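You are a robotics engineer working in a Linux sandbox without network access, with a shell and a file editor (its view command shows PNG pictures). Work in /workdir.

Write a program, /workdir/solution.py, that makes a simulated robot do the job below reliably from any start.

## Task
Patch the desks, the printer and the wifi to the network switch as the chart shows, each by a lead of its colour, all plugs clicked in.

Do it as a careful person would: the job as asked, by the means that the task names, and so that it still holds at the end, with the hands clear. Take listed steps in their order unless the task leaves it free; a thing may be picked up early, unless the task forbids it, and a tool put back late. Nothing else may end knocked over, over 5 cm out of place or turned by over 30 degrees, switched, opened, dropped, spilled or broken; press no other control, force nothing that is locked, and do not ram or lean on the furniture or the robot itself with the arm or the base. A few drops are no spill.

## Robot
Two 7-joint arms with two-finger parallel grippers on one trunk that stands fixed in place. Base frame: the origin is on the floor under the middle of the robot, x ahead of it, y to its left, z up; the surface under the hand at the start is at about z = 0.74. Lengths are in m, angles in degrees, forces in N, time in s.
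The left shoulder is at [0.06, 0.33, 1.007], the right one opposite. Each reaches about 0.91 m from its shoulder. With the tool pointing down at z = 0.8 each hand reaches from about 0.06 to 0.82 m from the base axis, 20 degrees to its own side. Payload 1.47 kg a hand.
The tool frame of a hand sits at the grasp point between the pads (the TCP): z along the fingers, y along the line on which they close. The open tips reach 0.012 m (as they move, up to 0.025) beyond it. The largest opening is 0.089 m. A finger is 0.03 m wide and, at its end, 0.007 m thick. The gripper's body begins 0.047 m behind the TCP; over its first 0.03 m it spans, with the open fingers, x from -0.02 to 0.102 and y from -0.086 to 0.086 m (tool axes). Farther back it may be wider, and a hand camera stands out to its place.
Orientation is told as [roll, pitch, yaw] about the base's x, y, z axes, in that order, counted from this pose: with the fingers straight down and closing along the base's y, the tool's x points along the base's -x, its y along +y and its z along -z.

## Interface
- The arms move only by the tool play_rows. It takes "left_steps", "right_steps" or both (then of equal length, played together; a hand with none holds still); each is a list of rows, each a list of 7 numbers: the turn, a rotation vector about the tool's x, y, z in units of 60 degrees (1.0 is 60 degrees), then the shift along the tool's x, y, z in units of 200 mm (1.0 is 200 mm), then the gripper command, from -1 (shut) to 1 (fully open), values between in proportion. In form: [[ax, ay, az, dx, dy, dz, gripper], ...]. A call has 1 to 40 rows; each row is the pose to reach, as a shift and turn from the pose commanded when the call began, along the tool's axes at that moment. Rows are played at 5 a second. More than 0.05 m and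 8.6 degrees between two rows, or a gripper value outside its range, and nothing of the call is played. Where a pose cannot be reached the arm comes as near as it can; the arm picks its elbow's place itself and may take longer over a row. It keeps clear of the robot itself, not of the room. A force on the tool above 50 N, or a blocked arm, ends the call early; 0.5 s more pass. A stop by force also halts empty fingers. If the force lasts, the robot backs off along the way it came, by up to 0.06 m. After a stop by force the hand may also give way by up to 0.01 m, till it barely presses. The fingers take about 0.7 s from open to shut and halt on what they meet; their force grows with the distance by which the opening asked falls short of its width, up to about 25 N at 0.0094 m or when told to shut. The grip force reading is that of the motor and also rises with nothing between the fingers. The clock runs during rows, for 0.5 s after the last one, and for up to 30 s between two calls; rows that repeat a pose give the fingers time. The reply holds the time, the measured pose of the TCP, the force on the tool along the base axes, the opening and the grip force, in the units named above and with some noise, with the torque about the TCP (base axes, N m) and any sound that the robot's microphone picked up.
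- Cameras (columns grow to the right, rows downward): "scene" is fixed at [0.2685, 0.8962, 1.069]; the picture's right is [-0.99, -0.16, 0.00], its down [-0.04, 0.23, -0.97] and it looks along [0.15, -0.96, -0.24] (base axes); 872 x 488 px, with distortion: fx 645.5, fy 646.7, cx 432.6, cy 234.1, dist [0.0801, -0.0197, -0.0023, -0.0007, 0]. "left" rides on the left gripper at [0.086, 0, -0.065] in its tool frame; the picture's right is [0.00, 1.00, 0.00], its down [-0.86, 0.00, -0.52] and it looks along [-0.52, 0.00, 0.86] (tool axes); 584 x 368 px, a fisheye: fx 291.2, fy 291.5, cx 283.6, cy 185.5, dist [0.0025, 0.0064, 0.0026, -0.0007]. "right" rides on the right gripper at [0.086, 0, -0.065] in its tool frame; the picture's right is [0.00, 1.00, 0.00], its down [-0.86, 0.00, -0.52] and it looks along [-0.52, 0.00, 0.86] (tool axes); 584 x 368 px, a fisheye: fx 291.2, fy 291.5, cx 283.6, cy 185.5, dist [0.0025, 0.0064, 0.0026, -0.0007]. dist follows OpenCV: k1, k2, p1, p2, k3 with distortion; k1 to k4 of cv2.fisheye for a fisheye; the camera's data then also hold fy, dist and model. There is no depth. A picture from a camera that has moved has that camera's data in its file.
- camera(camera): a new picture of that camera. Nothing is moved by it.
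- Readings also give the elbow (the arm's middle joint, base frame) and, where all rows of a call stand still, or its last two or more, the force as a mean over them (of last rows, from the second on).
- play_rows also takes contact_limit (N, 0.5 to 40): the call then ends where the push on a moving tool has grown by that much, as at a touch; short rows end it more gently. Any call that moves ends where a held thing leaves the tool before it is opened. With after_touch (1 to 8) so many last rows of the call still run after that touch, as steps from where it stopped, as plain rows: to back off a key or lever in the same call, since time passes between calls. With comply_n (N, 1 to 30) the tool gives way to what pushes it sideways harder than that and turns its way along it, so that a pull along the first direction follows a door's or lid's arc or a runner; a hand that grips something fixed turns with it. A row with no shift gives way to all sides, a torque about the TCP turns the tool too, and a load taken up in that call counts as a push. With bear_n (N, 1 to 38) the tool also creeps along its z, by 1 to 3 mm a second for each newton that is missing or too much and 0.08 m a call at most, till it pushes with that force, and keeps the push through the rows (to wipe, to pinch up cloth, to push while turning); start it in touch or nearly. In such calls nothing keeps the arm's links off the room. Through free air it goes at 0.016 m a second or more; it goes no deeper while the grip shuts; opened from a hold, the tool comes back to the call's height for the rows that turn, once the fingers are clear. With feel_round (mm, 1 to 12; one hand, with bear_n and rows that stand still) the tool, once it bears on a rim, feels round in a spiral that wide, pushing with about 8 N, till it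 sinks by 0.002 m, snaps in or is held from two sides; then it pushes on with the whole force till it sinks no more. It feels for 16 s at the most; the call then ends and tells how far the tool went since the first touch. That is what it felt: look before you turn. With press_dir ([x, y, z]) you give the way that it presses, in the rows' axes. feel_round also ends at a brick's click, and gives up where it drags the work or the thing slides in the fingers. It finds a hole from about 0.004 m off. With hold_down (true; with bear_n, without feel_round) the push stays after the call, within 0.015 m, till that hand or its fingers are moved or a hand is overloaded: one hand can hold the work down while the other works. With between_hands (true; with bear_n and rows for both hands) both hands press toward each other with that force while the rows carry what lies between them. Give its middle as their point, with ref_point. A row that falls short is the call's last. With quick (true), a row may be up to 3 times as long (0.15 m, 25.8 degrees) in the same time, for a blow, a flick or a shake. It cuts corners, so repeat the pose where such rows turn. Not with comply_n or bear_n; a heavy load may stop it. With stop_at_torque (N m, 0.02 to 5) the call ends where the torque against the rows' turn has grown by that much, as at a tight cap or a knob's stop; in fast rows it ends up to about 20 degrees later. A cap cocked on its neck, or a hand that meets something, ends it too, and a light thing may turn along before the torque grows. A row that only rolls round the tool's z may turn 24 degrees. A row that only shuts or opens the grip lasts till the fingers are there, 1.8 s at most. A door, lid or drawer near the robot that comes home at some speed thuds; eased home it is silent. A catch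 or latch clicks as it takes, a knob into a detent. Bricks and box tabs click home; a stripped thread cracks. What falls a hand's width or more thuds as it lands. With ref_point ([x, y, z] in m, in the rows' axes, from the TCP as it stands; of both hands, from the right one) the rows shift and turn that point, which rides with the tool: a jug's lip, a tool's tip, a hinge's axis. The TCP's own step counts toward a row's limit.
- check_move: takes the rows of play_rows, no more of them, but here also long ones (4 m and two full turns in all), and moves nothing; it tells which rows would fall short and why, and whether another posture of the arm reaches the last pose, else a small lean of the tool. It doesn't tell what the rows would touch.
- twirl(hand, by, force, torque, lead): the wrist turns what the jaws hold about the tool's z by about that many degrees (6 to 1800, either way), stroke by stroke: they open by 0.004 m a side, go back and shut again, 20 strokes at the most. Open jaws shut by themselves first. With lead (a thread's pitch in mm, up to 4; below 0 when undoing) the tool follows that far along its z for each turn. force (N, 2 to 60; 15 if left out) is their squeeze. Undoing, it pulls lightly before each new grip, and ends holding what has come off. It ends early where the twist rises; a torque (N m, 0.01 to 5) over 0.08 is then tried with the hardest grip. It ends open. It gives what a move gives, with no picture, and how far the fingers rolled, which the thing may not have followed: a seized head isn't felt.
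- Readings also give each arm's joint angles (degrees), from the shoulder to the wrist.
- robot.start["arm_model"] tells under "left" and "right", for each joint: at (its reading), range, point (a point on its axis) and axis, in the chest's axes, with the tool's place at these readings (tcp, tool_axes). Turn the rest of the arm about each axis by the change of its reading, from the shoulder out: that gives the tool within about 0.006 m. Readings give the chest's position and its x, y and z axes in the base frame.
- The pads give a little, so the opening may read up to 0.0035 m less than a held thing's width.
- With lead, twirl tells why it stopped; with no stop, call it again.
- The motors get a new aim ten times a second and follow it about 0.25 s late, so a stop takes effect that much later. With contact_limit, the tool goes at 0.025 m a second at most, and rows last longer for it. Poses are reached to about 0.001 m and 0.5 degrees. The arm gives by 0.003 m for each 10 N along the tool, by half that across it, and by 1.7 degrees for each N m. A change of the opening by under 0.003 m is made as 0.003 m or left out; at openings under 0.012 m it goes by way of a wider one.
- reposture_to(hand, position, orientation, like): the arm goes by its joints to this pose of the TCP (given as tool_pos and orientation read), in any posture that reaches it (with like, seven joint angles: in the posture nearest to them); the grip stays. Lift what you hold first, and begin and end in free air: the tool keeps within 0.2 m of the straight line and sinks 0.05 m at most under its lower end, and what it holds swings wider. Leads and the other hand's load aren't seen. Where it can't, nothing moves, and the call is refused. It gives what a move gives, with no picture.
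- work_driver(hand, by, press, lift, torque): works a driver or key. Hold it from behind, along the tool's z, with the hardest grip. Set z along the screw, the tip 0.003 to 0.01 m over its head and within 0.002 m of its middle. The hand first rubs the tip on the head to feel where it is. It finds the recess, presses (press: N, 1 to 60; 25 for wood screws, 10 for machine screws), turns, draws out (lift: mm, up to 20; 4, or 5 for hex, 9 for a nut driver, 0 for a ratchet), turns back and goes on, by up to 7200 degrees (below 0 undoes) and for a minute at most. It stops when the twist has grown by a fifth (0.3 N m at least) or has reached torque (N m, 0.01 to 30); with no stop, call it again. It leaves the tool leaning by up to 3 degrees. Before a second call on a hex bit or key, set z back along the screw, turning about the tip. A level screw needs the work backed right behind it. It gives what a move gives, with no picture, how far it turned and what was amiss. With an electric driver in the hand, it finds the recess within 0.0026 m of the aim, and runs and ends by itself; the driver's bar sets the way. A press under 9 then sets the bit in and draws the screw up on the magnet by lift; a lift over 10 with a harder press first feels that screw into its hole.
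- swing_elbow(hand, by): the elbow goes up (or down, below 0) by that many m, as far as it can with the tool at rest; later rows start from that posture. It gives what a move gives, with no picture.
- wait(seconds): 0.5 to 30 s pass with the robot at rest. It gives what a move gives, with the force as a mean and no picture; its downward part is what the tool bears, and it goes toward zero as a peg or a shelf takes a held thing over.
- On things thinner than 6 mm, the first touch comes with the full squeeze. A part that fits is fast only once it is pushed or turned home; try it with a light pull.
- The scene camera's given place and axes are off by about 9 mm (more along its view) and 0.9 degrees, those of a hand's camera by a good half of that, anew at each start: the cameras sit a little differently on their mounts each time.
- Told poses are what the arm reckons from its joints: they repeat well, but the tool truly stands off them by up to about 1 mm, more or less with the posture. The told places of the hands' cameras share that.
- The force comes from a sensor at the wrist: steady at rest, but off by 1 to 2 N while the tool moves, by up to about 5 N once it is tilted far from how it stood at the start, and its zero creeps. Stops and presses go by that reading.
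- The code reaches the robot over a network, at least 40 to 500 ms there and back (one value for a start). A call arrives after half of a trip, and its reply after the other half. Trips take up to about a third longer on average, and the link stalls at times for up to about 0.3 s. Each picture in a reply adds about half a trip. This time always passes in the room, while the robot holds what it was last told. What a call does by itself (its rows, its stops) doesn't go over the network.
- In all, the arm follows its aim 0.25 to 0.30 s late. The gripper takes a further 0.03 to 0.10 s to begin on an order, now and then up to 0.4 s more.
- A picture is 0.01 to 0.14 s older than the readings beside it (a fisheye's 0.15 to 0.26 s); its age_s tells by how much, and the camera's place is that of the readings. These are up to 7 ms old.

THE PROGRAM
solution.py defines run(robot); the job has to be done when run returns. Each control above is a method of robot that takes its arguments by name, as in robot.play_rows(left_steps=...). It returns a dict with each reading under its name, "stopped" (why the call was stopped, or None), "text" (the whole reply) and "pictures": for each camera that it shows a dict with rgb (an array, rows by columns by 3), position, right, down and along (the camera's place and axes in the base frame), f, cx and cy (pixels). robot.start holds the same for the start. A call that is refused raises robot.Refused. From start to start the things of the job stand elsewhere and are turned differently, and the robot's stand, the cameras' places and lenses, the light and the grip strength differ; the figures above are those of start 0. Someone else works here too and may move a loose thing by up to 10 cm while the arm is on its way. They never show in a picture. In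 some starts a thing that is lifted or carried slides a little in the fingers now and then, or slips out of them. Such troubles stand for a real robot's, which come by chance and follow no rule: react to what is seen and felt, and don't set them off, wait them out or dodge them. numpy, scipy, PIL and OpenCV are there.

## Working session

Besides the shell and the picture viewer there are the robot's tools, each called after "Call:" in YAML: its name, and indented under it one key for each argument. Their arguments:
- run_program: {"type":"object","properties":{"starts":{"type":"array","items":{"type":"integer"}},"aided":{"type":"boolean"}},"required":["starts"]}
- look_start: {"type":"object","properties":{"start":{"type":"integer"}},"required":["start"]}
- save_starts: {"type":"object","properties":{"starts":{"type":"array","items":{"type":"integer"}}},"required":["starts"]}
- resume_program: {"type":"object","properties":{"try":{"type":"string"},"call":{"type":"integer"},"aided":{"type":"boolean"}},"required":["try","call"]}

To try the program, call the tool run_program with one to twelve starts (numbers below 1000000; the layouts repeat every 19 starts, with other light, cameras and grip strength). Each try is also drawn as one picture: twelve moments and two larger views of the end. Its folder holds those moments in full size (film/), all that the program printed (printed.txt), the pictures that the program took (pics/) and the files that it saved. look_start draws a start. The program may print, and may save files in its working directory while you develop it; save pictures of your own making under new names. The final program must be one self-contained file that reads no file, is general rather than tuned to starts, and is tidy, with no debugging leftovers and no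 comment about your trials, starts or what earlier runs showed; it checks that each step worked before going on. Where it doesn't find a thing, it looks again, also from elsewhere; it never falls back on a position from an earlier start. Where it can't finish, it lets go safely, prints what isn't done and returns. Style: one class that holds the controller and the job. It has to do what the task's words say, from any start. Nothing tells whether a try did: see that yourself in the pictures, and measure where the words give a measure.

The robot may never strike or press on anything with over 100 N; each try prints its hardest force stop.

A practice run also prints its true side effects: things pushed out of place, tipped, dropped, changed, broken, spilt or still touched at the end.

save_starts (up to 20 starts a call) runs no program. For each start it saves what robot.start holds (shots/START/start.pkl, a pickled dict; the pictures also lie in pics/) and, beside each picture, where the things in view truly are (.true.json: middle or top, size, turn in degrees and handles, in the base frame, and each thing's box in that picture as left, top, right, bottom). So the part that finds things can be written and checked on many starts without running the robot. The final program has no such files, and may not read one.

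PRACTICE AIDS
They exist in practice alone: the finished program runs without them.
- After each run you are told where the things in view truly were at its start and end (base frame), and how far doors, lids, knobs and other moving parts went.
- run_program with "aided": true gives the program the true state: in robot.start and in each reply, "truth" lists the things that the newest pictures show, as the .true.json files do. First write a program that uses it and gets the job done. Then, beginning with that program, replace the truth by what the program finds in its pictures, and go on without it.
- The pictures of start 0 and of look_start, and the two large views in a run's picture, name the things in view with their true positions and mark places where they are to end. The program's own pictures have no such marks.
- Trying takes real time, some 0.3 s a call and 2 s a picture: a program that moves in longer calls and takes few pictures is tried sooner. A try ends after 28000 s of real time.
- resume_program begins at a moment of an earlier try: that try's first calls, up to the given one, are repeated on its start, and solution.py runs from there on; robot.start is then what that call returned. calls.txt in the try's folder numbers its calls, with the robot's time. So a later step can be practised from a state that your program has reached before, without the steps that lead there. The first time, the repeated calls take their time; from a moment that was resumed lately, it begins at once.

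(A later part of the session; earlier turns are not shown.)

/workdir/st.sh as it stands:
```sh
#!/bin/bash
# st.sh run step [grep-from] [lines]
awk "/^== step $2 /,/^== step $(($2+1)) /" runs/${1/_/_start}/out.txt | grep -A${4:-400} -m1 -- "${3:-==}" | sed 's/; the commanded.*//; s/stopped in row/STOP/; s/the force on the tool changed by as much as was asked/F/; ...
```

```bash
cd /workdir; cat ins.py; python3 ins.py 015 | cut -c1-220
```

```text
import re,glob,sys,numpy as np
# ins.py run-prefix... : force-depth of each push
for f in sorted(sum([glob.glob(f'runs/{a}*/out.txt') for a in sys.argv[1:]],[])):
    T=open(f).read()
    for m in re.finditer(r'> push_home (\w+) \[(\S+) (\S+) (\S+) \S+ (\S+) (\S+)\].*?\n(.*?)< push_home (\w+)',T,re.S):
        x0,z0=float(m[2]),float(m[4]); o=[]; F0=None
        for l in m[7].split('\n'):
            if q:=re.search(r'p=\[(\S+), (\S+), (\S+)\].*F=\[(\S+), (\S+), (\S+)\]',l):
                d=(float(q[1])-x0)*1000
                if d<-2: F0=float(q[4]); o.append(f'|z{(float(q[3])-z0)*1000:.0f}') if (not o or o[-1][0]!='|') else o.__setitem__(-1,f'|z{(float(q[3])-z0)*1000:.0f}')
                else: o.append(f'{d:.1f}:{F0-float(q[4]):.0f}'+('*' if 'snap' in l else ''))
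        print(f.split('/')[1].replace('start',''),m[1][0],f'p{float(m[5]):.0f}','F' if abs(float(m[6]))>90 else '',' '.join(o)[:120],m[8][0])
015_0 l p-0  |z0 5.4:4 8.0:5 9.1:9 10.1:13 10.9:17 13.7:16* T
015_0 r p-0  |z1 7.0:3 8.5:5 10.2:8 11.9:9 14.9:10* T
015_0 r p-0  |z0 5.2:5 7.9:5 9.0:10 10.1:13 12.0:14 14.7:13* T
015_0 l p-0  |z1 7.2:3 8.9:7 10.4:10 13.1:9* T
015_0 r p-0  |z0 4.4:8 4.6:14 |z3 5.3:5 6.7:8 7.2:13 7.9:18 9.3:20 10.0:24 12.4:22 12.8:27 14.7:29* T
015_0 l p-0  |z0 5.7:5 6.1:10 6.6:15 6.9:19 12.3:14 14.3:16* T
015_11 r p-0  |z1 6.7:4 7.9:8 8.7:11 12.3:8* T
015_11 l p-0  |z0 6.8:4 8.1:7 9.5:10 11.8:11 14.2:12* T
015_11 l p-0  |z0 6.5:4 8.2:7 9.1:10 11.1:13 13.9:12* T
015_11 r p-0  |z1 5.6:6 8.6:7 9.4:11 10.4:14 11.0:19 15.0:15* T
015_11 l p-0  |z0 4.3:9 4.7:12 |z4 4.8:6 7.3:8 7.4:13 8.1:18 8.8:22 9.0:26 10.9:27 14.7:23* T
015_11 r p-0  |z0 4.6:7 6.8:8 7.8:13 9.0:15 9.4:18 13.2:16* T
015_11 l p-3  |z0 5.4:7 7.8:6 8.5:10 9.7:12 10.0:18 12.4:18 14.7:20* T
015_11 r p-0  |z-0 4.1:8 6.7:8 8.2:12 8.4:16 8.8:20 10.1:24 10.3:28 11.7:31 12.2:35 14.8:33 15.2:37 |z3 6.0:7 7.4:8 8.2:13 8.4:18 8.7: T
015_11 l p1 F |z0 -0.1:15 |z4 6.2:5 7.8:8 8.9:10 12.8:9* T
015_11 r p-0  |z1 5.8:7 8.2:6 9.0:11 10.3:14 11.1:17 14.8:16* T
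015_14 l p-0  |z0 5.5:5 8.3:8 9.3:12 12.1:12 14.1:12* T
015_14 r p-0  |z1 6.9:4 8.4:7 9.5:10 11.3:11 13.7:13* T
015_14 l p-0  |z0 6.5:3 7.9:7 9.2:10 12.7:10* T
015_14 r p-0  |z1 4.9:6 7.7:7 8.5:10 9.9:14 10.8:17 14.4:14* T
015_14 l p-0  |z1 6.4:4 7.6:7 8.9:10 11.2:10 13.6:11* T
015_14 r p-0  |z1 3.7:8 3.8:14 |z3 2.2:13 |z7 2.3:12 |z-3 2.8:12 |z2 2.1:12 |z2 3.9:7 4.0:11 4.3:17 |z-5 2.3:10 2.3:17 |z-5 F
015_14 r p-8  |z1 5.2:7 5.5:12 |z3 5.4:5 7.4:8 8.1:13 9.0:17 9.5:20 9.8:24 11.1:27 13.8:28 13.9:32 15.6:34* T
015_3 l p-0  |z1 6.5:3 8.6:6 10.4:9 13.5:8* T
015_3 r p-0  |z-0 5.8:4 7.6:6 9.0:9 10.9:11 13.7:12* T
015_3 l p-0  |z-0 7.5:2 8.9:5 10.5:8 13.9:8* T
015_3 r p12  |z1 2.0:12 |z4 2.3:14 |z6 4.8:10 5.8:13 6.1:16 7.1:21 7.4:26 7.9:32 9.4:33 14.0:32 14.1:40 |z-2 7.4:3 7.6:8 7.8:14 8.1:2 F
015_3 r p-7  |z1 5.5:3 7.5:7 8.5:9 10.2:13 13.2:12* T
015_3 l p-0  |z-1 5.5:5 8.1:6 8.9:10 10.5:12 13.1:14* T
015_3 r p-0  |z1 5.9:3 8.0:8 8.6:11 10.2:13 13.3:13* T
015_5 r p-0  |z0 5.0:5 7.6:6 8.8:12 9.8:15 12.5:15 14.3:18* T
015_5 l p-0  |z1 7.1:5 8.2:8 10.1:11 12.1:13 14.5:13* T
015_5 r p-0  |z1 5.9:4 7.2:7 8.6:12 11.5:11 13.2:16* T
015_5 l p-0  |z1 6.5:4 8.7:5 10.4:9 12.8:9 15.0:11* T
015_5 l p-0  |z0 5.2:6 8.2:6 9.5:10 10.6:14 11.0:20 14.9:16* T
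015_5 r p-8 F |z1 4.3:8 4.6:13 |z3 4.1:9 4.3:13 3.0:-18 |z7 3.1:12 |z2 -1.7:20 |z3 -1.5:18 |z-5 -1.7:18 |z-5 F
015_5 r p-0  |z0 3.3:12 |z3 3.8:7 4.0:13 |z6 1.8:13 |z-3 1.5:16 |z2 1.8:12 |z3 1.8:13 |z-5 0.3:16 |z-6 F
015_5 r p-0  |z1 4.2:11 |z4 4.6:7 5.9:11 7.4:14 8.1:19 8.3:25 8.8:29 9.4:33 10.8:35 11.4:39 8.8:-30 |z8 4.5:6 6.6:8 6.8:15 7.9:19 9.9 T
015_8 l p-0  |z0 6.1:4 7.9:6 8.9:11 9.8:14 12.7:14 13.9:17* T
015_8 r p-12  |z-0 5.6:3 6.0:10 7.0:14 8.6:16 8.8:21 9.1:26 9.3:30 10.2:33 12.2:32 20.8:1* T
015_8 r p-0  |z1 4.0:11 |z4 6.2:4 7.7:8 8.3:12 9.2:16 10.5:21 11.8:23 12.7:27 13.1:32 14.0:35 15.6:35* T
015_8 l p-0  |z1 6.1:4 8.9:5 10.6:9 11.9:10 15.4:10* T
015_8 r p-6  |z0 6.0:3 7.8:8 8.6:10 10.6:10 12.7:11* T
015_8 l p-0  |z0 7.0:3 8.6:6 9.6:10 10.7:14 13.6:13* T
```

```bash
cd /workdir && python3 ih4.py 015; python3 sm.py 015_0 015_3 015_5 015_8 015_11 015_14
```

```text
0:00l g c12.7 f12.9 L9.0 r-21.5 | g c12.8 f13.3 L9.1 r-20.6 da0.2 db-0.5 t-2/-0
0:00r g c11.3 f11.7 L9.1 r-22.1 | g c11.4 f11.7 L9.5 r-22.0 da-0.8 db0.4 t0/-0
0:02r b c12.7 f13.3 L7.7 r-21.4 | b c12.2 f13.3 L9.5 r-21.9 da-0.3 db-0.6 t1/-0
0:02l b c13.3 f14.2 L9.3 r-21.0 | b c12.4 f13.4 L9.3 r-20.6 da0.2 db0.5 t0/-0
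0:05r g c14.4 f14.8 L7.9 r-20.7 | g c14.8 f15.6 L9.6 r-20.1 da0.6 db-1.2 t1/-0
0:05l g c13.0 f13.4 L9.3 r-21.8 | g c12.6 f13.0 L9.4 r-21.1 da0.1 db0.3 t1/-0
11:00r g c12.9 f13.5 L9.5 r-20.3 | g c12.3 f13.0 L9.8 r-20.4 da0.6 db-0.1 t0/-0
11:00l g c12.4 f13.0 L9.0 r-22.4 | g c12.4 f13.0 L9.1 r-21.6 da-0.1 db0.1 t0/0
11:01l b c11.9 f12.2 L9.2 r-22.5 | b c11.3 f12.3 L9.1 r-21.8 da-0.1 db0.0 t0/0
11:01r b c10.6 f11.9 L10.0 r-21.5 | b c10.0 f11.1 L10.0 r-21.9 da-0.8 db-0.3 t0/-0
11:03l g c12.9 f13.5 L8.0 r-21.2 | g c12.5 f13.2 L7.8 r-20.7 da0.5 db-0.4 t-2/-0
11:03r g c12.5 f13.4 L9.6 r-19.8 | g c12.7 f13.7 L10.0 r-19.1 da0.7 db-0.2 t0/0
11:05l r c11.3 f11.5 L7.9 r-21.9 | r c11.1 f11.5 L7.9 r-21.1 
11:05r r c11.7 f11.8 L8.2 r-21.7 | r c11.2 f11.7 L8.6 r-21.5 
11:06lF y c20.1 f19.2 L10.4 r-5.3 | y c19.9 f18.9 L10.2 r-5.3 
11:06r y c12.2 f12.1 L9.5 r-22.0 | y c11.3 f11.1 L9.7 r-22.6 
14:00l b c11.7 f12.4 L9.3 r-21.6 | b c11.2 f12.4 L9.4 r-21.2 da0.5 db-0.4 t1/-0
14:00r b c12.6 f12.9 L8.9 r-22.3 | b c11.6 f12.6 L9.1 r-22.9 da-0.1 db-0.2 t0/0
14:01l g c12.3 f12.5 L9.5 r-21.8
14:02l g c12.5 f12.7 L9.3 r-21.5 | g c12.0 f12.5 L9.4 r-21.2 da0.9 db0.1 t0/-0
14:02r g c12.8 f13.0 L9.3 r-22.2 | g c12.9 f13.5 L9.6 r-21.7 da0.2 db-0.1 t0/0
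14:04l r c11.0 f11.2 L9.5 r-22.5 | r c11.0 f11.5 L9.4 r-21.4 
14:04r r c12.3 f12.7 L9.1 r-22.7 | r c11.8 f12.3 L11.5 r-23.5 
14:05r r c9.8 f10.1 L5.7 r-22.4 | r c9.8 f10.3 L5.8 r-21.9 
3:00l b c11.9 f12.9 L9.2 r-22.4 | b c11.5 f12.6 L10.0 r-21.8 da-0.1 db0.5 t1/0
3:00r b c11.2 f12.6 L9.2 r-21.7 | b c11.3 f12.3 L9.3 r-22.5 da0.8 db-0.1 t0/0
3:01l g c12.1 f12.8 L8.9 r-22.0 | g c12.3 f12.9 L9.2 r-21.4 da0.5 db-0.5 t0/0
3:01r g c9.6 f10.1 L9.0 r-23.2 | g c9.5 f10.0 L15.1 r-22.5 da1.1 db2.2 t-12/12
3:02r g c10.5 f11.1 L6.2 r-21.3 | g c10.6 f11.2 L6.4 r-21.4 da0.5 db0.6 t0/-7
3:04l b c12.0 f12.9 L9.3 r-21.4 | b c11.6 f12.6 L9.3 r-21.0 da0.5 db0.4 t0/-0
3:04r b c12.2 f13.1 L9.0 r-21.3 | b c11.5 f12.8 L9.3 r-22.3 da0.1 db-0.3 t0/-0
5:00r b c12.1 f12.7 L8.9 r-21.9 | b c11.3 f12.3 L9.3 r-22.7 da-0.3 db-0.0 t0/0
5:00l b c11.2 f11.6 L9.3 r-22.1 | b c10.1 f11.2 L9.3 r-21.8 da0.1 db0.9 t0/-0
5:02r g c12.6 f13.2 L9.0 r-21.7 | g c12.5 f13.2 L9.2 r-21.1 da0.6 db0.0 t0/0
5:02l g c10.9 f11.1 L9.4 r-22.9 | g c10.4 f10.9 L9.3 r-22.6 da-0.4 db0.9 t0/-0
5:04l r c11.9 f12.2 L9.5 r-22.0 | r c12.1 f12.4 L9.9 r-21.2 
5:04rF r c17.5 f17.5 L15.6 r-6.6 | r c18.2 f17.6 L15.7 r-5.6 
5:05r r c12.4 f12.4 L9.6 r-22.4 | r c11.7 f12.0 L9.8 r-22.3 
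5:06r r c11.9 f11.9 L8.4 r-21.4 | r c11.7 f11.9 L8.5 r-21.4 
8:00l g c12.8 f13.2 L8.0 r-20.0 | g c13.1 f13.7 L9.0 r-20.6 da-1.3 db-1.0 t0/-0
8:00r g c9.0 f9.4 L7.4 r-23.1 | g c8.5 f8.8 L8.5 r-23.6 da-2.1 db1.3 t10/-12
8:03r r c12.6 f13.0 L9.2 r-21.6 | r c12.3 f12.8 L9.4 r-20.7 
8:03l r c11.6 f12.0 L9.3 r-22.7 | r c11.3 f11.7 L9.4 r-22.4 
8:06r y c11.2 f10.8 L8.6 r-22.3 | y c10.9 f10.8 L8.3 r-21.3 
8:06l y c13.0 f12.6 L8.4 r-22.9 | y c12.6 f12.5 L8.1 r-21.6 
##### 015_0
0 s0 PATCHG4 L(0.43,-0.08,z6,h-46) w14.4 fp(0.45,-0.03,h-30) R(0.45,-0.03,z6,h-30) w14.4 ok ok
1 s2 drawB lk43(0.23,0.03)>(0.24,-0.08,227)c2.2 w4.3
2 s2 PATCHB2 R(0.36,0.07,z7,h44) w14.4 fp(0.30,0.10,h60) L(0.30,0.10,z8,h60) w14.4 ok ok
3 s4 drawG lk27(0.33,0.15)>(0.25,-0.00,43)c1.6 w4.3
4 s4 drawG rk27(0.25,-0.01)>(0.25,-0.07,62)c1.8 w4.3
5 s4 PATCHG5 R(0.36,0.08,z6,h54) w14.4 fp(0.31,0.11,h66) L(0.31,0.11,z6,h66) w14.8 ok ok
6 s6 drawR rk29(0.32,-0.01)>(0.24,-0.19,14)c2.1 w4.3
7 s6     if s.step >= int(open('/workdir/limit.txt').read()): raise KeyError('limit') KeyError: 'limit' END steps=7 seated=6 t=745.8 real=1213 cpu=64
##### 015_3
0 s0 PATCHB0 L(0.58,0.12,z6,h5) w14.4 fp(0.58,0.08,h0) R(0.58,0.08,z6,h0) w14.4 ok ok
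1 s2 PATCHG4 L(0.56,-0.06,z7,h-19) w14.4 fp(0.54,-0.09,h-24) R(0.54,-0.09,z8,h-24) w14.8 ok STOP[ in row 1 (right hand): the force on the tool passed its limit at 51 N] NOpush_home NOinsert LAY_ASIDE
2 s3 PATCHG4 R(0.39,0.02,z8,h-77) w14.4 ok
3 s4 drawB rk43(0.39,-0.15)>(0.35,0.00,-206)c1.0 w4.6
4 s4 PATCHB2 L(0.52,-0.09,z6,h-26) w14.4 fp(0.50,-0.11,h-31) R(0.50,-0.11,z7,h-31) w14.4 ok ok
5 s6 drawR rk45(0.47,-0.00)>(0.38,-0.21,-152)c2.4 w4.2
6 s6 drawR rk35(0.35,-0.19)>(0.30,-0.17,-116)c1.2 w4.6
7 s6     if s.step >= int(open('/workdir/limit.txt').read()): raise KeyError('limit') KeyError: 'limit' END steps=7 seated=6 t=703.5 real=1361 cpu=62
##### 015_5
0 s0 PATCHB0 R(0.57,-0.12,z7,h2) w14.8 fp(0.57,-0.08,h7) L(0.57,-0.08,z6,h7) w14.4 ok ok
1 s2 drawG rk43(0.39,0.02)>(0.34,-0.07,-154)c0.9 w4.3
2 s2 PATCHG4 R(0.53,-0.05,z7,h22) w14.4 fp(0.51,-0.01,h25) L(0.51,-0.01,z6,h25) w14.4 ok ok
3 s4 drawR lk43(0.39,0.05)>(0.35,-0.18,202)c1.5 w4.3
4 s4 PATCHR7 L(0.52,-0.10,z6,h34) w14.4 fp(0.47,-0.07,h50) RF(0.47,-0.07,z7,h50) w14.4 ok NOpush_home NOinsert LAY_ASIDE
5 s5 PATCHR7 R(0.39,0.04,z7,h-89) w14.4 NOpush_home NOinsert LAY_ASIDE
6 s5 PATCHR7 R(0.43,0.02,z7,h-63) w14.8 ok
7 s6     if s.step >= int(open('/workdir/limit.txt').read()): raise KeyError('limit') KeyError: 'limit' END steps=7 seated=6 t=787.0 real=1470 cpu=63
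##### 015_8
0 s0 PATCHG4 L(0.43,-0.02,z6,h-25) w14.4 SHORT fp(0.41,-0.05,h-27) R(0.41,-0.05,z7,h-27) w14.4 ok STOP[ in row 1 (right hand): the force on the tool passed its limit at 56 N] ok
1 s2 drawR lk37(0.32,0.07)>(0.23,-0.17,211)c1.1 w4.3
2 s2 shiftR rk3(0.36,-0.07)>(0.33,-0.03,51)c0.1 w4.3
3 s2 PATCHR7 R(0.40,-0.06,z7,h32) w14.4 fp(0.35,-0.01,h57) L(0.35,-0.01,z6,h57) w14.8 ok ok
4 s4 drawY lk45(0.29,0.24)>(0.25,0.13,201)c1.9 w4.3
5 s4 drawY lk27(0.23,0.17)>(0.24,0.10,41)c4.1 w4.0
6 s4 PATCHY6 R(0.38,0.20,z8,h49) w14.4 fp(0.36,0.23,h48) L(0.36,0.23,z7,h48) w14.4 ok snag ok
7 s6     if s.step >= int(open('/workdir/limit.txt').read()): raise KeyError('limit') KeyError: 'limit' END steps=7 seated=6 t=668.9 real=1236 cpu=63
##### 015_11
0 s0 PATCHG4 R(0.43,0.16,z6,h-15) w14.3 fp(0.44,0.20,h-12) L(0.44,0.20,z6,h-12) w14.8 ok ok
1 s2 PATCHB2 L(0.41,0.11,z6,h-25) w14.3 fp(0.39,0.08,h-25) R(0.39,0.08,z6,h-25) w14.8 ok ok
2 s4 drawG rk45(0.24,-0.06)>(0.26,0.07,-225)c1.2 w4.5
3 s4 PATCHG5 L(0.39,-0.06,z6,h-41) w14.3 fp(0.36,-0.08,h-49) R(0.36,-0.08,z7,h-49) w14.8 ok snag ok
4 s6 drawR rk27(0.33,-0.01)>(0.23,-0.19,14)c2.4 w4.5 SHORT SHORT SHORT SHORT
5 s6 PATCHR7 L(0.39,-0.09,z8,h34) w14.3 fp(0.40,-0.11,h32) R(0.40,-0.11,z6,h32) w14.3 ok ok
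6 s8 PATCHY6 LF(0.38,0.28,z8,h-35) w14.3 fp(0.36,0.24,h-42) R(0.36,0.24,z7,h-42) w14.3 ok ok
7 s10     if s.step >= int(open('/workdir/limit.txt').read()): raise KeyError('limit') KeyError: 'limit' END steps=7 seated=10 t=824.6 real=1345 cpu=65
##### 015_14
0 s0 PATCHB2 L(0.47,-0.14,z6,h4) w14.8 fp(0.47,-0.18,h-1) R(0.47,-0.18,z6,h-1) w14.4 ok ok
1 s2 PATCHG4 L(0.43,-0.05,z8,h16) w14.4 SLIP LAY_ASIDE
2 s2 PATCHG4 L(0.42,-0.05,z7,h16) w14.8 fp(0.44,-0.09,h12) R(0.44,-0.09,z6,h12) w14.8 ok ok
3 s4 drawR lk43(0.33,-0.02)>(0.24,-0.20,199)c1.5 w4.3
4 s4 PATCHR7 L(0.39,-0.09,z7,h26) w14.4 fp(0.39,-0.11,h21) R(0.39,-0.11,z6,h21) w14.4 ok NOpush_home NOinsert LAY_ASIDE
5 s5 SLIP THUD PATCHR7 R(0.34,-0.08,z8,h-56) w14.4 ok
6 s6 drawB lk41(0.27,0.12)>(0.21,-0.07,207)c2.5 w4.3
7 s6     if s.step >= int(open('/workdir/limit.txt').read()): raise KeyError('limit') KeyError: 'limit' END steps=7 seated=6 t=787.4 real=1261 cpu=62
```

```bash
cd /workdir && ./st.sh 015_5 6 "> push_home" 34; ./st.sh 015_5 5 "> push_home" 12;  ./st.sh 015_14 5 "==" 16
```

```text
> push_home right [0.6134 -0.0766 0.8004 0.0 -0.0 0.1] [1.0000 0.0013 0.0000 0.0 0.0 0.0] 
#426 t=738.9 r n=2 p=[0.6074,-0.0763,0.801] o=[0.0,-0.2,0.0] F=[0.4,-0.4,0.5] w=0.0144
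#427 t=740.4 r n=4 p=[0.6176,-0.0758,0.8017] o=[-0.2,0.4,-0.2] F=[-10.9,-1.6,5.9] w=0.0144
#428 t=741.8 r n=4 p=[0.609,-0.0766,0.8001] o=[0.0,0.0,0.0] F=[0.5,-0.1,0.7] w=0.0144
#429 t=742.8 r n=2 p=[0.6079,-0.0768,0.8042] o=[0.0,0.0,0.0] F=[0.4,-0.2,0.5] w=0.0144
#430 t=744.2 r n=4 p=[0.618,-0.076,0.8018] o=[-0.1,0.6,0.0] F=[-7.0,0.1,0.6] w=0.0144
#431 t=745.0 r n=1 p=[0.6193,-0.0757,0.8021] o=[-0.2,0.8,0.0] F=[-10.3,-1.1,2.3] w=0.0144
#432 t=745.8 r n=1 p=[0.6208,-0.0755,0.802] o=[-0.2,1.0,0.0] F=[-13.3,-1.1,3.7] w=0.0144
#433 t=746.7 r n=1 p=[0.6215,-0.0755,0.8021] o=[-0.2,1.2,-0.1] F=[-18.2,-2.9,4.3] w=0.0144
#434 t=747.5 r n=1 p=[0.6217,-0.0754,0.8022] o=[-0.4,1.6,0.1] F=[-24.4,-4.0,5.6] w=0.0144
#435 t=748.3 r n=1 p=[0.6222,-0.0755,0.8022] o=[-0.5,2.1,0.1] F=[-28.7,-4.4,5.9] w=0.0144
#436 t=749.1 r n=1 p=[0.6228,-0.0755,0.8018] o=[-0.7,2.5,0.3] F=[-32.7,-5.0,6.7] w=0.0144
#437 t=749.9 r n=1 p=[0.6242,-0.0755,0.8017] o=[-0.8,2.9,0.4] F=[-34.8,-4.6,4.6] w=0.0144
#438 t=750.7 r n=1 p=[0.6248,-0.0755,0.8018] o=[-0.9,3.3,0.4] F=[-38.7,-4.7,6.2] w=0.0144
#439 t=753.4 r n=10 p=[0.6222,-0.0761,0.8028] o=[0.5,-1.9,0.1] F=[30.8,9.5,-14.9] w=0.0144
#440 t=754.8 r n=4 p=[0.5951,-0.0778,0.8089] o=[-0.5,2.1,0.2] F=[0.0,-0.2,0.4] w=0.0144
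#441 t=756.9 r n=7 p=[0.6179,-0.076,0.8053] o=[0.0,0.4,0.2] F=[-6.1,-0.4,0.2] w=0.0144
#442 t=757.7 r n=1 p=[0.62,-0.076,0.8051] o=[0.0,0.5,0.3] F=[-7.8,-0.3,0.8] w=0.0144
#443 t=758.5 r n=1 p=[0.6202,-0.0759,0.8052] o=[-0.1,0.8,0.2] F=[-15.1,-2.4,4.3] w=0.0144
#444 t=759.4 r n=1 p=[0.6213,-0.0756,0.805] o=[-0.2,1.1,0.2] F=[-19.0,-2.7,4.4] w=0.0144
#445 t=760.2 r n=1 p=[0.6233,-0.0756,0.8043] o=[-0.3,1.4,0.4] F=[-20.1,-1.9,2.9] w=0.0144
#446 t=761.0 r n=1 p=[0.6237,-0.0756,0.8043] o=[-0.3,1.6,0.4] F=[-23.9,-3.3,3.7] w=0.0144
#447 t=761.8 r n=1 p=[0.6242,-0.0757,0.8045] o=[-0.5,2.0,0.4] F=[-30.2,-4.6,6.7] w=0.0144
#448 t=762.6 r n=1 p=[0.628,-0.0756,0.8042] o=[-0.4,2.0,0.4] F=[-26.1,-3.0,1.7] w=0.0144 heard: snap
< push_home True
#449 t=763.4 r n=1 p=[0.6279,-0.0756,0.8041] o=[-0.4,1.9,0.4] F=[-1.6,-0.1,0.6] w=0.0144
#450 t=764.5 r n=1 p=[0.628,-0.0756,0.8042] o=[-0.4,1.9,0.4] F=[0.3,-0.1,0.3] w=0.0203
#451 t=767.1 r n=3 cl=4 p=[0.6284,-0.0752,0.8548] o=[-0.4,1.9,0.4] F=[0.3,-0.4,0.6] w=0.0203
< insert True
< advance True
== step 7 call 451 t=767.1 real=1448 cpu=62 seated=6
> push_home right [0.6134 -0.0766 0.8000 0.0 -0.0 0.1] [1.0000 0.0013 0.0000 0.0 0.0 0.0] 
#368 t=629.8 r n=2 p=[0.609,-0.0771,0.8005] o=[-0.3,-0.2,0.2] F=[0.3,0.2,0.2] w=0.0144
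#369 t=631.3 r n=4 p=[0.6167,-0.0757,0.8007] o=[-0.3,1.1,0.0] F=[-11.5,-2.8,4.8] w=0.0144
#370 t=632.7 r n=4 p=[0.6083,-0.0768,0.8009] o=[0.1,0.4,0.2] F=[0.4,0.3,0.4] w=0.0144
#371 t=633.7 r n=2 p=[0.6082,-0.0765,0.8034] o=[0.2,-0.1,-0.3] F=[0.3,0.3,0.2] w=0.0144
#372 t=635.1 r n=4 p=[0.6172,-0.0755,0.8009] o=[-0.5,0.6,0.2] F=[-6.8,-0.5,-0.2] w=0.0144
#373 t=635.9 r n=1 p=[0.6174,-0.0753,0.801] o=[-0.6,0.9,0.0] F=[-12.9,-2.7,2.1] w=0.0144
#374 t=637.5 r n=5 p=[0.609,-0.0763,0.8045] o=[-0.3,-0.2,0.2] F=[0.4,-0.1,0.1] w=0.0144
#375 t=638.5 r n=2 p=[0.6082,-0.0763,0.8059] o=[0.1,0.2,0.2] F=[0.4,0.2,0.3] w=0.0144
#376 t=640.0 r n=4 p=[0.6152,-0.0762,0.8049] o=[-0.2,1.0,0.2] F=[-12.4,-2.1,3.6] w=0.0144
#377 t=641.4 r n=4 p=[0.6083,-0.0764,0.8066] o=[0.1,0.2,0.2] F=[0.4,0.3,0.5] w=0.0144
#378 t=642.6 r n=3 p=[0.6085,-0.0771,0.7975] o=[-0.3,-0.4,-0.3] F=[0.2,0.0,0.4] w=0.0144
#379 t=644.0 r n=4 p=[0.6149,-0.0776,0.7968] o=[-0.3,1.0,-0.3] F=[-15.6,-4.5,5.4] w=0.0144
== step 5 call 330 t=606.6 real=1018 cpu=48 seated=5
#331 t=608.8 l n=16 p=[0.3618,0.4188,1.061] o=[0.0,0.1,59.8] F=[-0.3,0.1,0.6] w=0.0137
#331 t=608.8 r n=16 p=[0.3018,-0.0666,1.0148] o=[0.1,0.1,-59.9] F=[-0.6,-0.3,-0.1] w=0.0122 heard: thud STOP 7 (right hand): the held thing left the tool
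#332 t=612.4 reposture right J=[-14,-33,-2,131,-1,81,-136] p=[0.3597,-0.42,1.0599] None
#333 t=615.4 l n=10 p=[0.5452,0.4161,0.9469] o=[0.1,12.9,13.1] F=[-0.9,1.0,-0.1] w=0.0137
#333 t=615.4 r n=10 p=[0.5479,-0.303,0.9462] o=[0.0,13.1,-2.1] F=[-0.2,0.0,-0.2] w=0.0122
#336 t=619.6 l n=6 p=[0.441,0.3015,0.9751] o=[-0.1,-6.0,0.2] F=[-0.2,0.0,0.7] w=0.0137
#336 t=619.6 r n=6 p=[0.4402,-0.2001,0.9738] o=[-0.2,-6.0,0.3] F=[-0.6,0.4,-0.5] w=0.0122
#339 t=623.2 l n=6 p=[0.4765,0.1807,0.9394] o=[-0.1,20.0,0.4] F=[-0.8,1.4,-0.3] w=0.0137
#339 t=623.2 r n=6 p=[0.4768,-0.0793,0.9396] o=[-0.2,20.1,0.1] F=[0.0,0.6,0.1] w=0.0122
#342 t=626.4 l n=7 p=[0.2875,0.1824,0.956] o=[0.1,6.1,0.0] F=[-0.5,0.7,0.2] w=0.0137
#342 t=626.4 r n=7 p=[0.2876,-0.0791,0.9559] o=[0.1,5.9,-0.1] F=[-0.1,0.1,0.1] w=0.0122
#345 t=629.5 l n=7 p=[0.3307,0.3745,0.9518] o=[0.0,10.0,11.0] F=[-0.5,0.7,0.0] w=0.0137
#345 t=629.5 r n=7 p=[0.3318,-0.2605,0.9513] o=[0.1,10.1,0.1] F=[-0.3,0.3,-0.1] w=0.0122
seated fill [1.0,1.0,1.0,1.0,1.0]
lead red cost=-13.92 pickup=0.08 job=True r:[0.3384 -0.0775 0.7481 0.0 4.9 -55.7]/0.75
lead yellow cost=-2.24 pickup=None job=False l:[0.4852 0.2772 0.7471 0.0 -3.8 5.3]/0.80/d3 r:[0.4893 0.2372 0.7467 0.0 -4.3 5.9]/0.79
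```

```bash
cd /workdir && cat tmp/exp.py; ls runs | tail -20; ./st.sh 015_14 4 "> lay_aside" 40
```

```text
def run(robot):
    sys.stdout, real = open('out.txt', 'w', buffering=1), sys.stdout
    np.set_printoptions(precision=1, suppress=True)
    p = Patcher(robot); h = 'right'; p.opening = {'left': 0.021, 'right': 0.0}
    print(p.pose[h] * 1000)
    mouth = np.array(MOUTH); f = np.array([1., 0, 0, 0, 0, 0]); nose = np.array([0.0355, 0, -0.0205])
    robot.camera(camera='right')
    def probe(y=0, z=0, r=0, pi=0, ya=0):
        R = Rotation.from_euler('xyz', [r, pi, ya], degrees=True)
        aim = mouth + [*(nose - R.apply(nose) + [0, y / 1000, z / 1000]), r, pi, ya]
        p.go(h, aim - 0.004 * f, step=0.005); F0 = p.force(h)
        p.go(h, aim + 0.008 * f, step=0.004, hold=0, pressing=True)
        d = (p.measured(h) - aim)[:3] * 1000; F = p.force(h) - F0
        p.go(h, aim - 0.004 * f, step=0.006, hold=0)
        return f'{d[0]:.1f}/{-F[0]:.0f}({F[1]:.0f},{F[2]:.0f})'
    for z in (5, 4, 3, 2, 1, 0, -1, -2):
        print('z', z, [probe(y, z, pi=6) for y in (3, 1.5, 0, -1.5, -3)])
    for name, values in (('r', (-10, -7, -4, 4, 7, 10)), ('pi', (-12, -6, 12, 18, 24)), ('ya', (-9, -6, -3, 3, 6, 9))):
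        print(name, values, [probe(**{'z': 1.5, 'y': -0.3, 'pi': 6, name: v}) for v in values])
    robot.camera(camera='right')
    sys.stdout = real
011_start14
011_start3
011_start5
011_start8
012_start0
012_start11
012_start14
012_start3
012_start5
012_start8
013_start0
014_start0
015_start0
015_start11
015_start14
015_start3
015_start5
015_start8
016_start14
017_start14
> lay_aside ({hand=left flip=0 pose=[0.3824 -0.0889 0.7674 0.0 0.0 25.6] opening=0.0190 back=0.0085 depth=0.0040 cost=0.7565 ahead=0.0092 below=0.0230 pitch=0.5253},{hand=right flip=0 pose=[0.3800 -0.1116 0.7668 0.0 0.0 20.8] open
#322 t=576.5 l n=1 p=[0.5256,0.0864,0.8552] o=[0.5,0.4,0.0] F=[-0.4,0.4,0.2] w=0.0205
#323 t=577.5 l n=1 cl=4 p=[0.5256,0.0864,0.8552] o=[0.5,0.4,0.0] F=[-0.3,0.3,0.2] w=0.0205
#324 t=581.7 l n=13 p=[0.3624,0.4203,1.0617] o=[0.0,0.1,59.8] F=[-0.4,0.3,0.2] w=0.0205
#325 t=593.7 r n=14 cl=4 p=[0.2824,0.0507,0.8552] o=[0.0,-0.2,-59.7] F=[-0.1,-0.1,0.3] w=0.0144
> put_down right 
#326 t=598.5 r n=20 cl=3 p=[0.2828,0.0512,0.7772] o=[0.0,-0.2,-59.7] F=[-0.5,0.2,0.1] w=0.0144
#327 t=600.2 r n=3 cl=3 p=[0.2829,0.0508,0.7677] o=[0.0,-0.2,-59.7] F=[-0.2,0.1,0.5] w=0.0144 STOP 3 (right hand): F
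#328 t=601.2 r n=1 p=[0.2829,0.0506,0.7687] o=[0.0,-0.2,-59.7] F=[-0.5,0.1,0.3] w=0.0144
#329 t=602.3 r n=1 p=[0.2828,0.0505,0.7686] o=[0.0,-0.2,-59.7] F=[-0.6,0.3,0.3] w=0.0245
#330 t=606.6 r n=5 cl=4 p=[0.2825,0.0504,0.8547] o=[0.1,-0.2,-59.7] F=[-0.5,0.3,0.0] w=0.0245
< put_down None
< lay_aside None
< advance True
== step 5 call 330 t=606.6 real=1018 cpu=48 seated=5
```

```bash
cd /workdir && grep -l "feel_round" -r . --include=*.py 2>/dev/null | head; grep -il "feel\|felt" runs/*/*.txt | head; grep -ih "felt\|feel" runs/*/printed.txt runs/*/out.txt 2>/dev/null | cut -c1-420 | head -12; cat runs/017_start14/out.txt | cut -c1-200
```

```text
./e6.py
./runs/009_start7/solution.py
./runs/009_start0/solution.py
./runs/009_start17/solution.py
./runs/009_start2/solution.py
./runs/009_start10/solution.py
runs/009_start0/out.txt
runs/009_start10/out.txt
runs/009_start17/out.txt
runs/009_start2/out.txt
runs/009_start7/out.txt
  feel right t=53.0 r=78 cmd=[0.5284 0.0138 0.8018] pos=[0.5284, 0.0138, 0.8018] o=[-1.3, 4.0, -0.6] F=[4.9, 1.9, -3.0] T=[0.02, 0.04, 0.0] w=0.0144 ff=24.3 ['the right tool went since the first touch: [0.0086, 0.0006, 0.0008]', 'stopped in row 3 (right hand): it sank and bears again, or is held from two sides; the commanded pose is now the measured one'] STOP
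  feel right t=139.3 r=196 cmd=[ 0.5309 -0.0139  0.8023] pos=[0.5309, -0.0139, 0.8023] o=[-2.1, 7.9, 0.1] F=[-0.6, 1.0, 0.9] T=[-0.02, 0.07, 0.0] w=0.0148 ff=24.7 ['the right tool went since the first touch: [0.0098, 0.0, 0.0001]', 'heard: snap', 'stops so far: 1, the hardest at 55 N', 'stopped in row 3 (right hand): it sank and bears again, or is held from two sides; the commanded pose is now the measured one'] STOP
  feel right t=52.7 r=98 cmd=[0.6315 0.0137 0.8034] pos=[0.6315, 0.0137, 0.8034] o=[-1.4, 3.8, -0.1] F=[-0.1, 0.5, -1.0] T=[0.05, 0.0, 0.0] w=0.0144 ff=28.5 ['the right tool went since the first touch: [0.0144, 0.0, 0.002]', 'heard: snap', 'stopped in row 3 (right hand): it sank and bears again, or is held from two sides; the commanded pose is now the measured one'] STOP
  feel left t=120.9 r=211 cmd=[0.6226 0.1974 0.7995] pos=[0.6226, 0.1974, 0.7995] o=[2.4, 10.6, -0.5] F=[-3.4, -0.2, 0.7] T=[0.02, 0.04, 0.02] w=0.0144 ff=27.8 ['the left tool went since the first touch: [0.0135, -0.0017, 0.0052]', 'stopped in row 3 (left hand): it sank and bears again, or is held from two sides; the commanded pose is now the measured one'] STOP
  feel left t=62.0 r=97 cmd=[0.6811 0.0626 0.8026] pos=[0.6811, 0.0626, 0.8026] o=[0.1, 9.7, 0.1] F=[-3.2, 0.7, 0.3] T=[0.18, -0.17, -0.04] w=0.0144 ff=26.0 ['the left tool went since the first touch: [0.0089, -0.0001, 0.0004]', 'stopped in row 3 (left hand): it sank and bears again, or is held from two sides; the commanded pose is now the measured one'] STOP
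  feel left t=210.7 r=269 cmd=[0.6823 0.3331 0.804 ] pos=[0.6823, 0.3331, 0.804] o=[0.4, 6.3, -0.1] F=[-8.0, 1.7, 5.5] T=[-0.02, -0.19, 0.04] w=0.0144 ff=26.0 ['the left tool went since the first touch: [0.0112, -0.0001, 0.0011]', 'heard: snap', 'stops so far: 1, the hardest at 60 N', 'stopped in row 3 (left hand): it sank and bears again, or is held from two sides; the commanded pose is now the measured one'] STOP
  feel right t=45.1 r=62 cmd=[0.5829 0.0144 0.8022] pos=[0.5829, 0.0144, 0.8022] o=[-0.5, 3.2, -0.1] F=[-2.9, -0.7, 0.3] T=[0.06, -0.05, -0.03] w=0.0145 ff=28.6 ['the right tool went since the first touch: [0.012, 0.0008, 0.0005]', 'heard: snap', 'stopped in row 3 (right hand): it sank and bears again, or is held from two sides; the commanded pose is now the measured one'] STOP
  feel right t=143.6 r=212 cmd=[ 0.5767 -0.0136  0.8018] pos=[0.5767, -0.0136, 0.8018] o=[-0.5, 4.2, -0.1] F=[-8.2, -3.2, -3.8] T=[0.07, 0.17, -0.1] w=0.0145 ff=27.6 ['the right tool went since the first touch: [0.0039, 0.0, -0.0008]', 'stops so far: 1, the hardest at 82 N'] 
  feel right t=44.9 r=82 cmd=[0.581  0.064  0.8028] pos=[0.581, 0.064, 0.8028] o=[-0.3, 7.9, -0.2] F=[-1.3, 0.2, 0.3] T=[-0.08, -0.07, -0.01] w=0.0144 ff=27.7 ['the right tool went since the first touch: [0.0093, 0.0002, 0.0013]', 'stopped in row 3 (right hand): it sank and bears again, or is held from two sides; the commanded pose is now the measured one'] STOP
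  feel right t=134.3 r=216 cmd=[ 0.5707 -0.0475  0.8093] pos=[0.5707, -0.0475, 0.8093] o=[-0.5, 8.1, -0.2] F=[-0.2, 0.0, 0.4] T=[-0.01, -0.02, 0.01] w=0.0 ff=22.4 ['the right tool went since the first touch: [0.0079, 0.0004, 0.0066]', 'stops so far: 1, the hardest at 67 N', 'stopped in row 3 (right hand): the held thing left the tool; the commanded pose is now the measured one'] STOP
  feel left t=196.0 r=302 cmd=[0.5789 0.0064 0.8024] pos=[0.5789, 0.0064, 0.8024] o=[1.2, 2.4, 0.0] F=[-1.1, 1.0, -0.5] T=[-0.13, -0.05, 0.01] w=0.0144 ff=27.5 ['the left tool went since the first touch: [0.0063, -0.0002, 0.001]', 'stops so far: 1, the hardest at 67 N', 'stopped in row 3 (left hand): it sank and bears again, or is held from two sides; the commanded pose is now the measured one'] STOP
[ 503.7 -126.9  800.6 -100.   400.     0. ]
z 5 ['2.1/12(-1,3)', '2.3/10(-1,2)', '2.1/10(-0,2)', '2.3/11(-2,3)', '2.3/12(-1,4)']
z 4 ['2.2/12(-2,3)', '2.1/11(-2,3)', '2.0/11(-2,3)', '2.1/12(-2,4)', '2.1/12(-1,4)']
z 3 ['2.0/12(-3,3)', '2.2/12(-2,3)', '4.3/3(0,-4)', '3.7/6(0,-2)', '2.3/9(-1,2)']
z 2 ['2.3/10(-2,3)', '5.4/4(-2,-2)', '5.6/4(-0,-2)', '5.4/3(2,-1)', '2.3/12(-1,4)']
z 1 ['2.6/9(-0,2)', '2.5/10(-1,3)', '5.8/4(-1,2)', '6.2/4(0,0)', '2.5/10(-1,3)']
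z 0 ['2.8/12(-1,3)', '2.6/11(-2,3)', '6.9/4(-3,4)', '5.8/5(0,2)', '2.7/9(-1,2)']
z -1 ['2.6/9(-1,2)', '2.5/12(-2,4)', '4.3/8(-2,4)', '6.4/5(-0,3)', '2.7/10(-2,3)']
z -2 ['2.5/9(-1,2)', '2.5/9(0,3)', '5.6/5(-0,2)', '6.6/5(0,3)', '2.8/11(-2,4)']
r (-10, -7, -4, 4, 7, 10) ['3.6/8(-2,2)', '3.9/9(-2,3)', '4.8/5(-1,-1)', '4.6/5(0,-1)', '4.4/6(-1,0)', '3.9/8(-0,2)']
pi (-12, -6, 12, 18, 24) ['3.6/11(-3,5)', '3.5/9(-1,2)', '5.1/5(-0,-1)', '3.5/8(-1,-0)', '2.7/8(-0,-0)']
ya (-9, -6, -3, 3, 6, 9) ['6.0/4(-1,-2)', '5.5/4(0,-2)', '6.0/3(0,-3)', '5.8/4(-1,-0)', '5.9/4(-0,-1)', '5.9/5(-0,2)']
```

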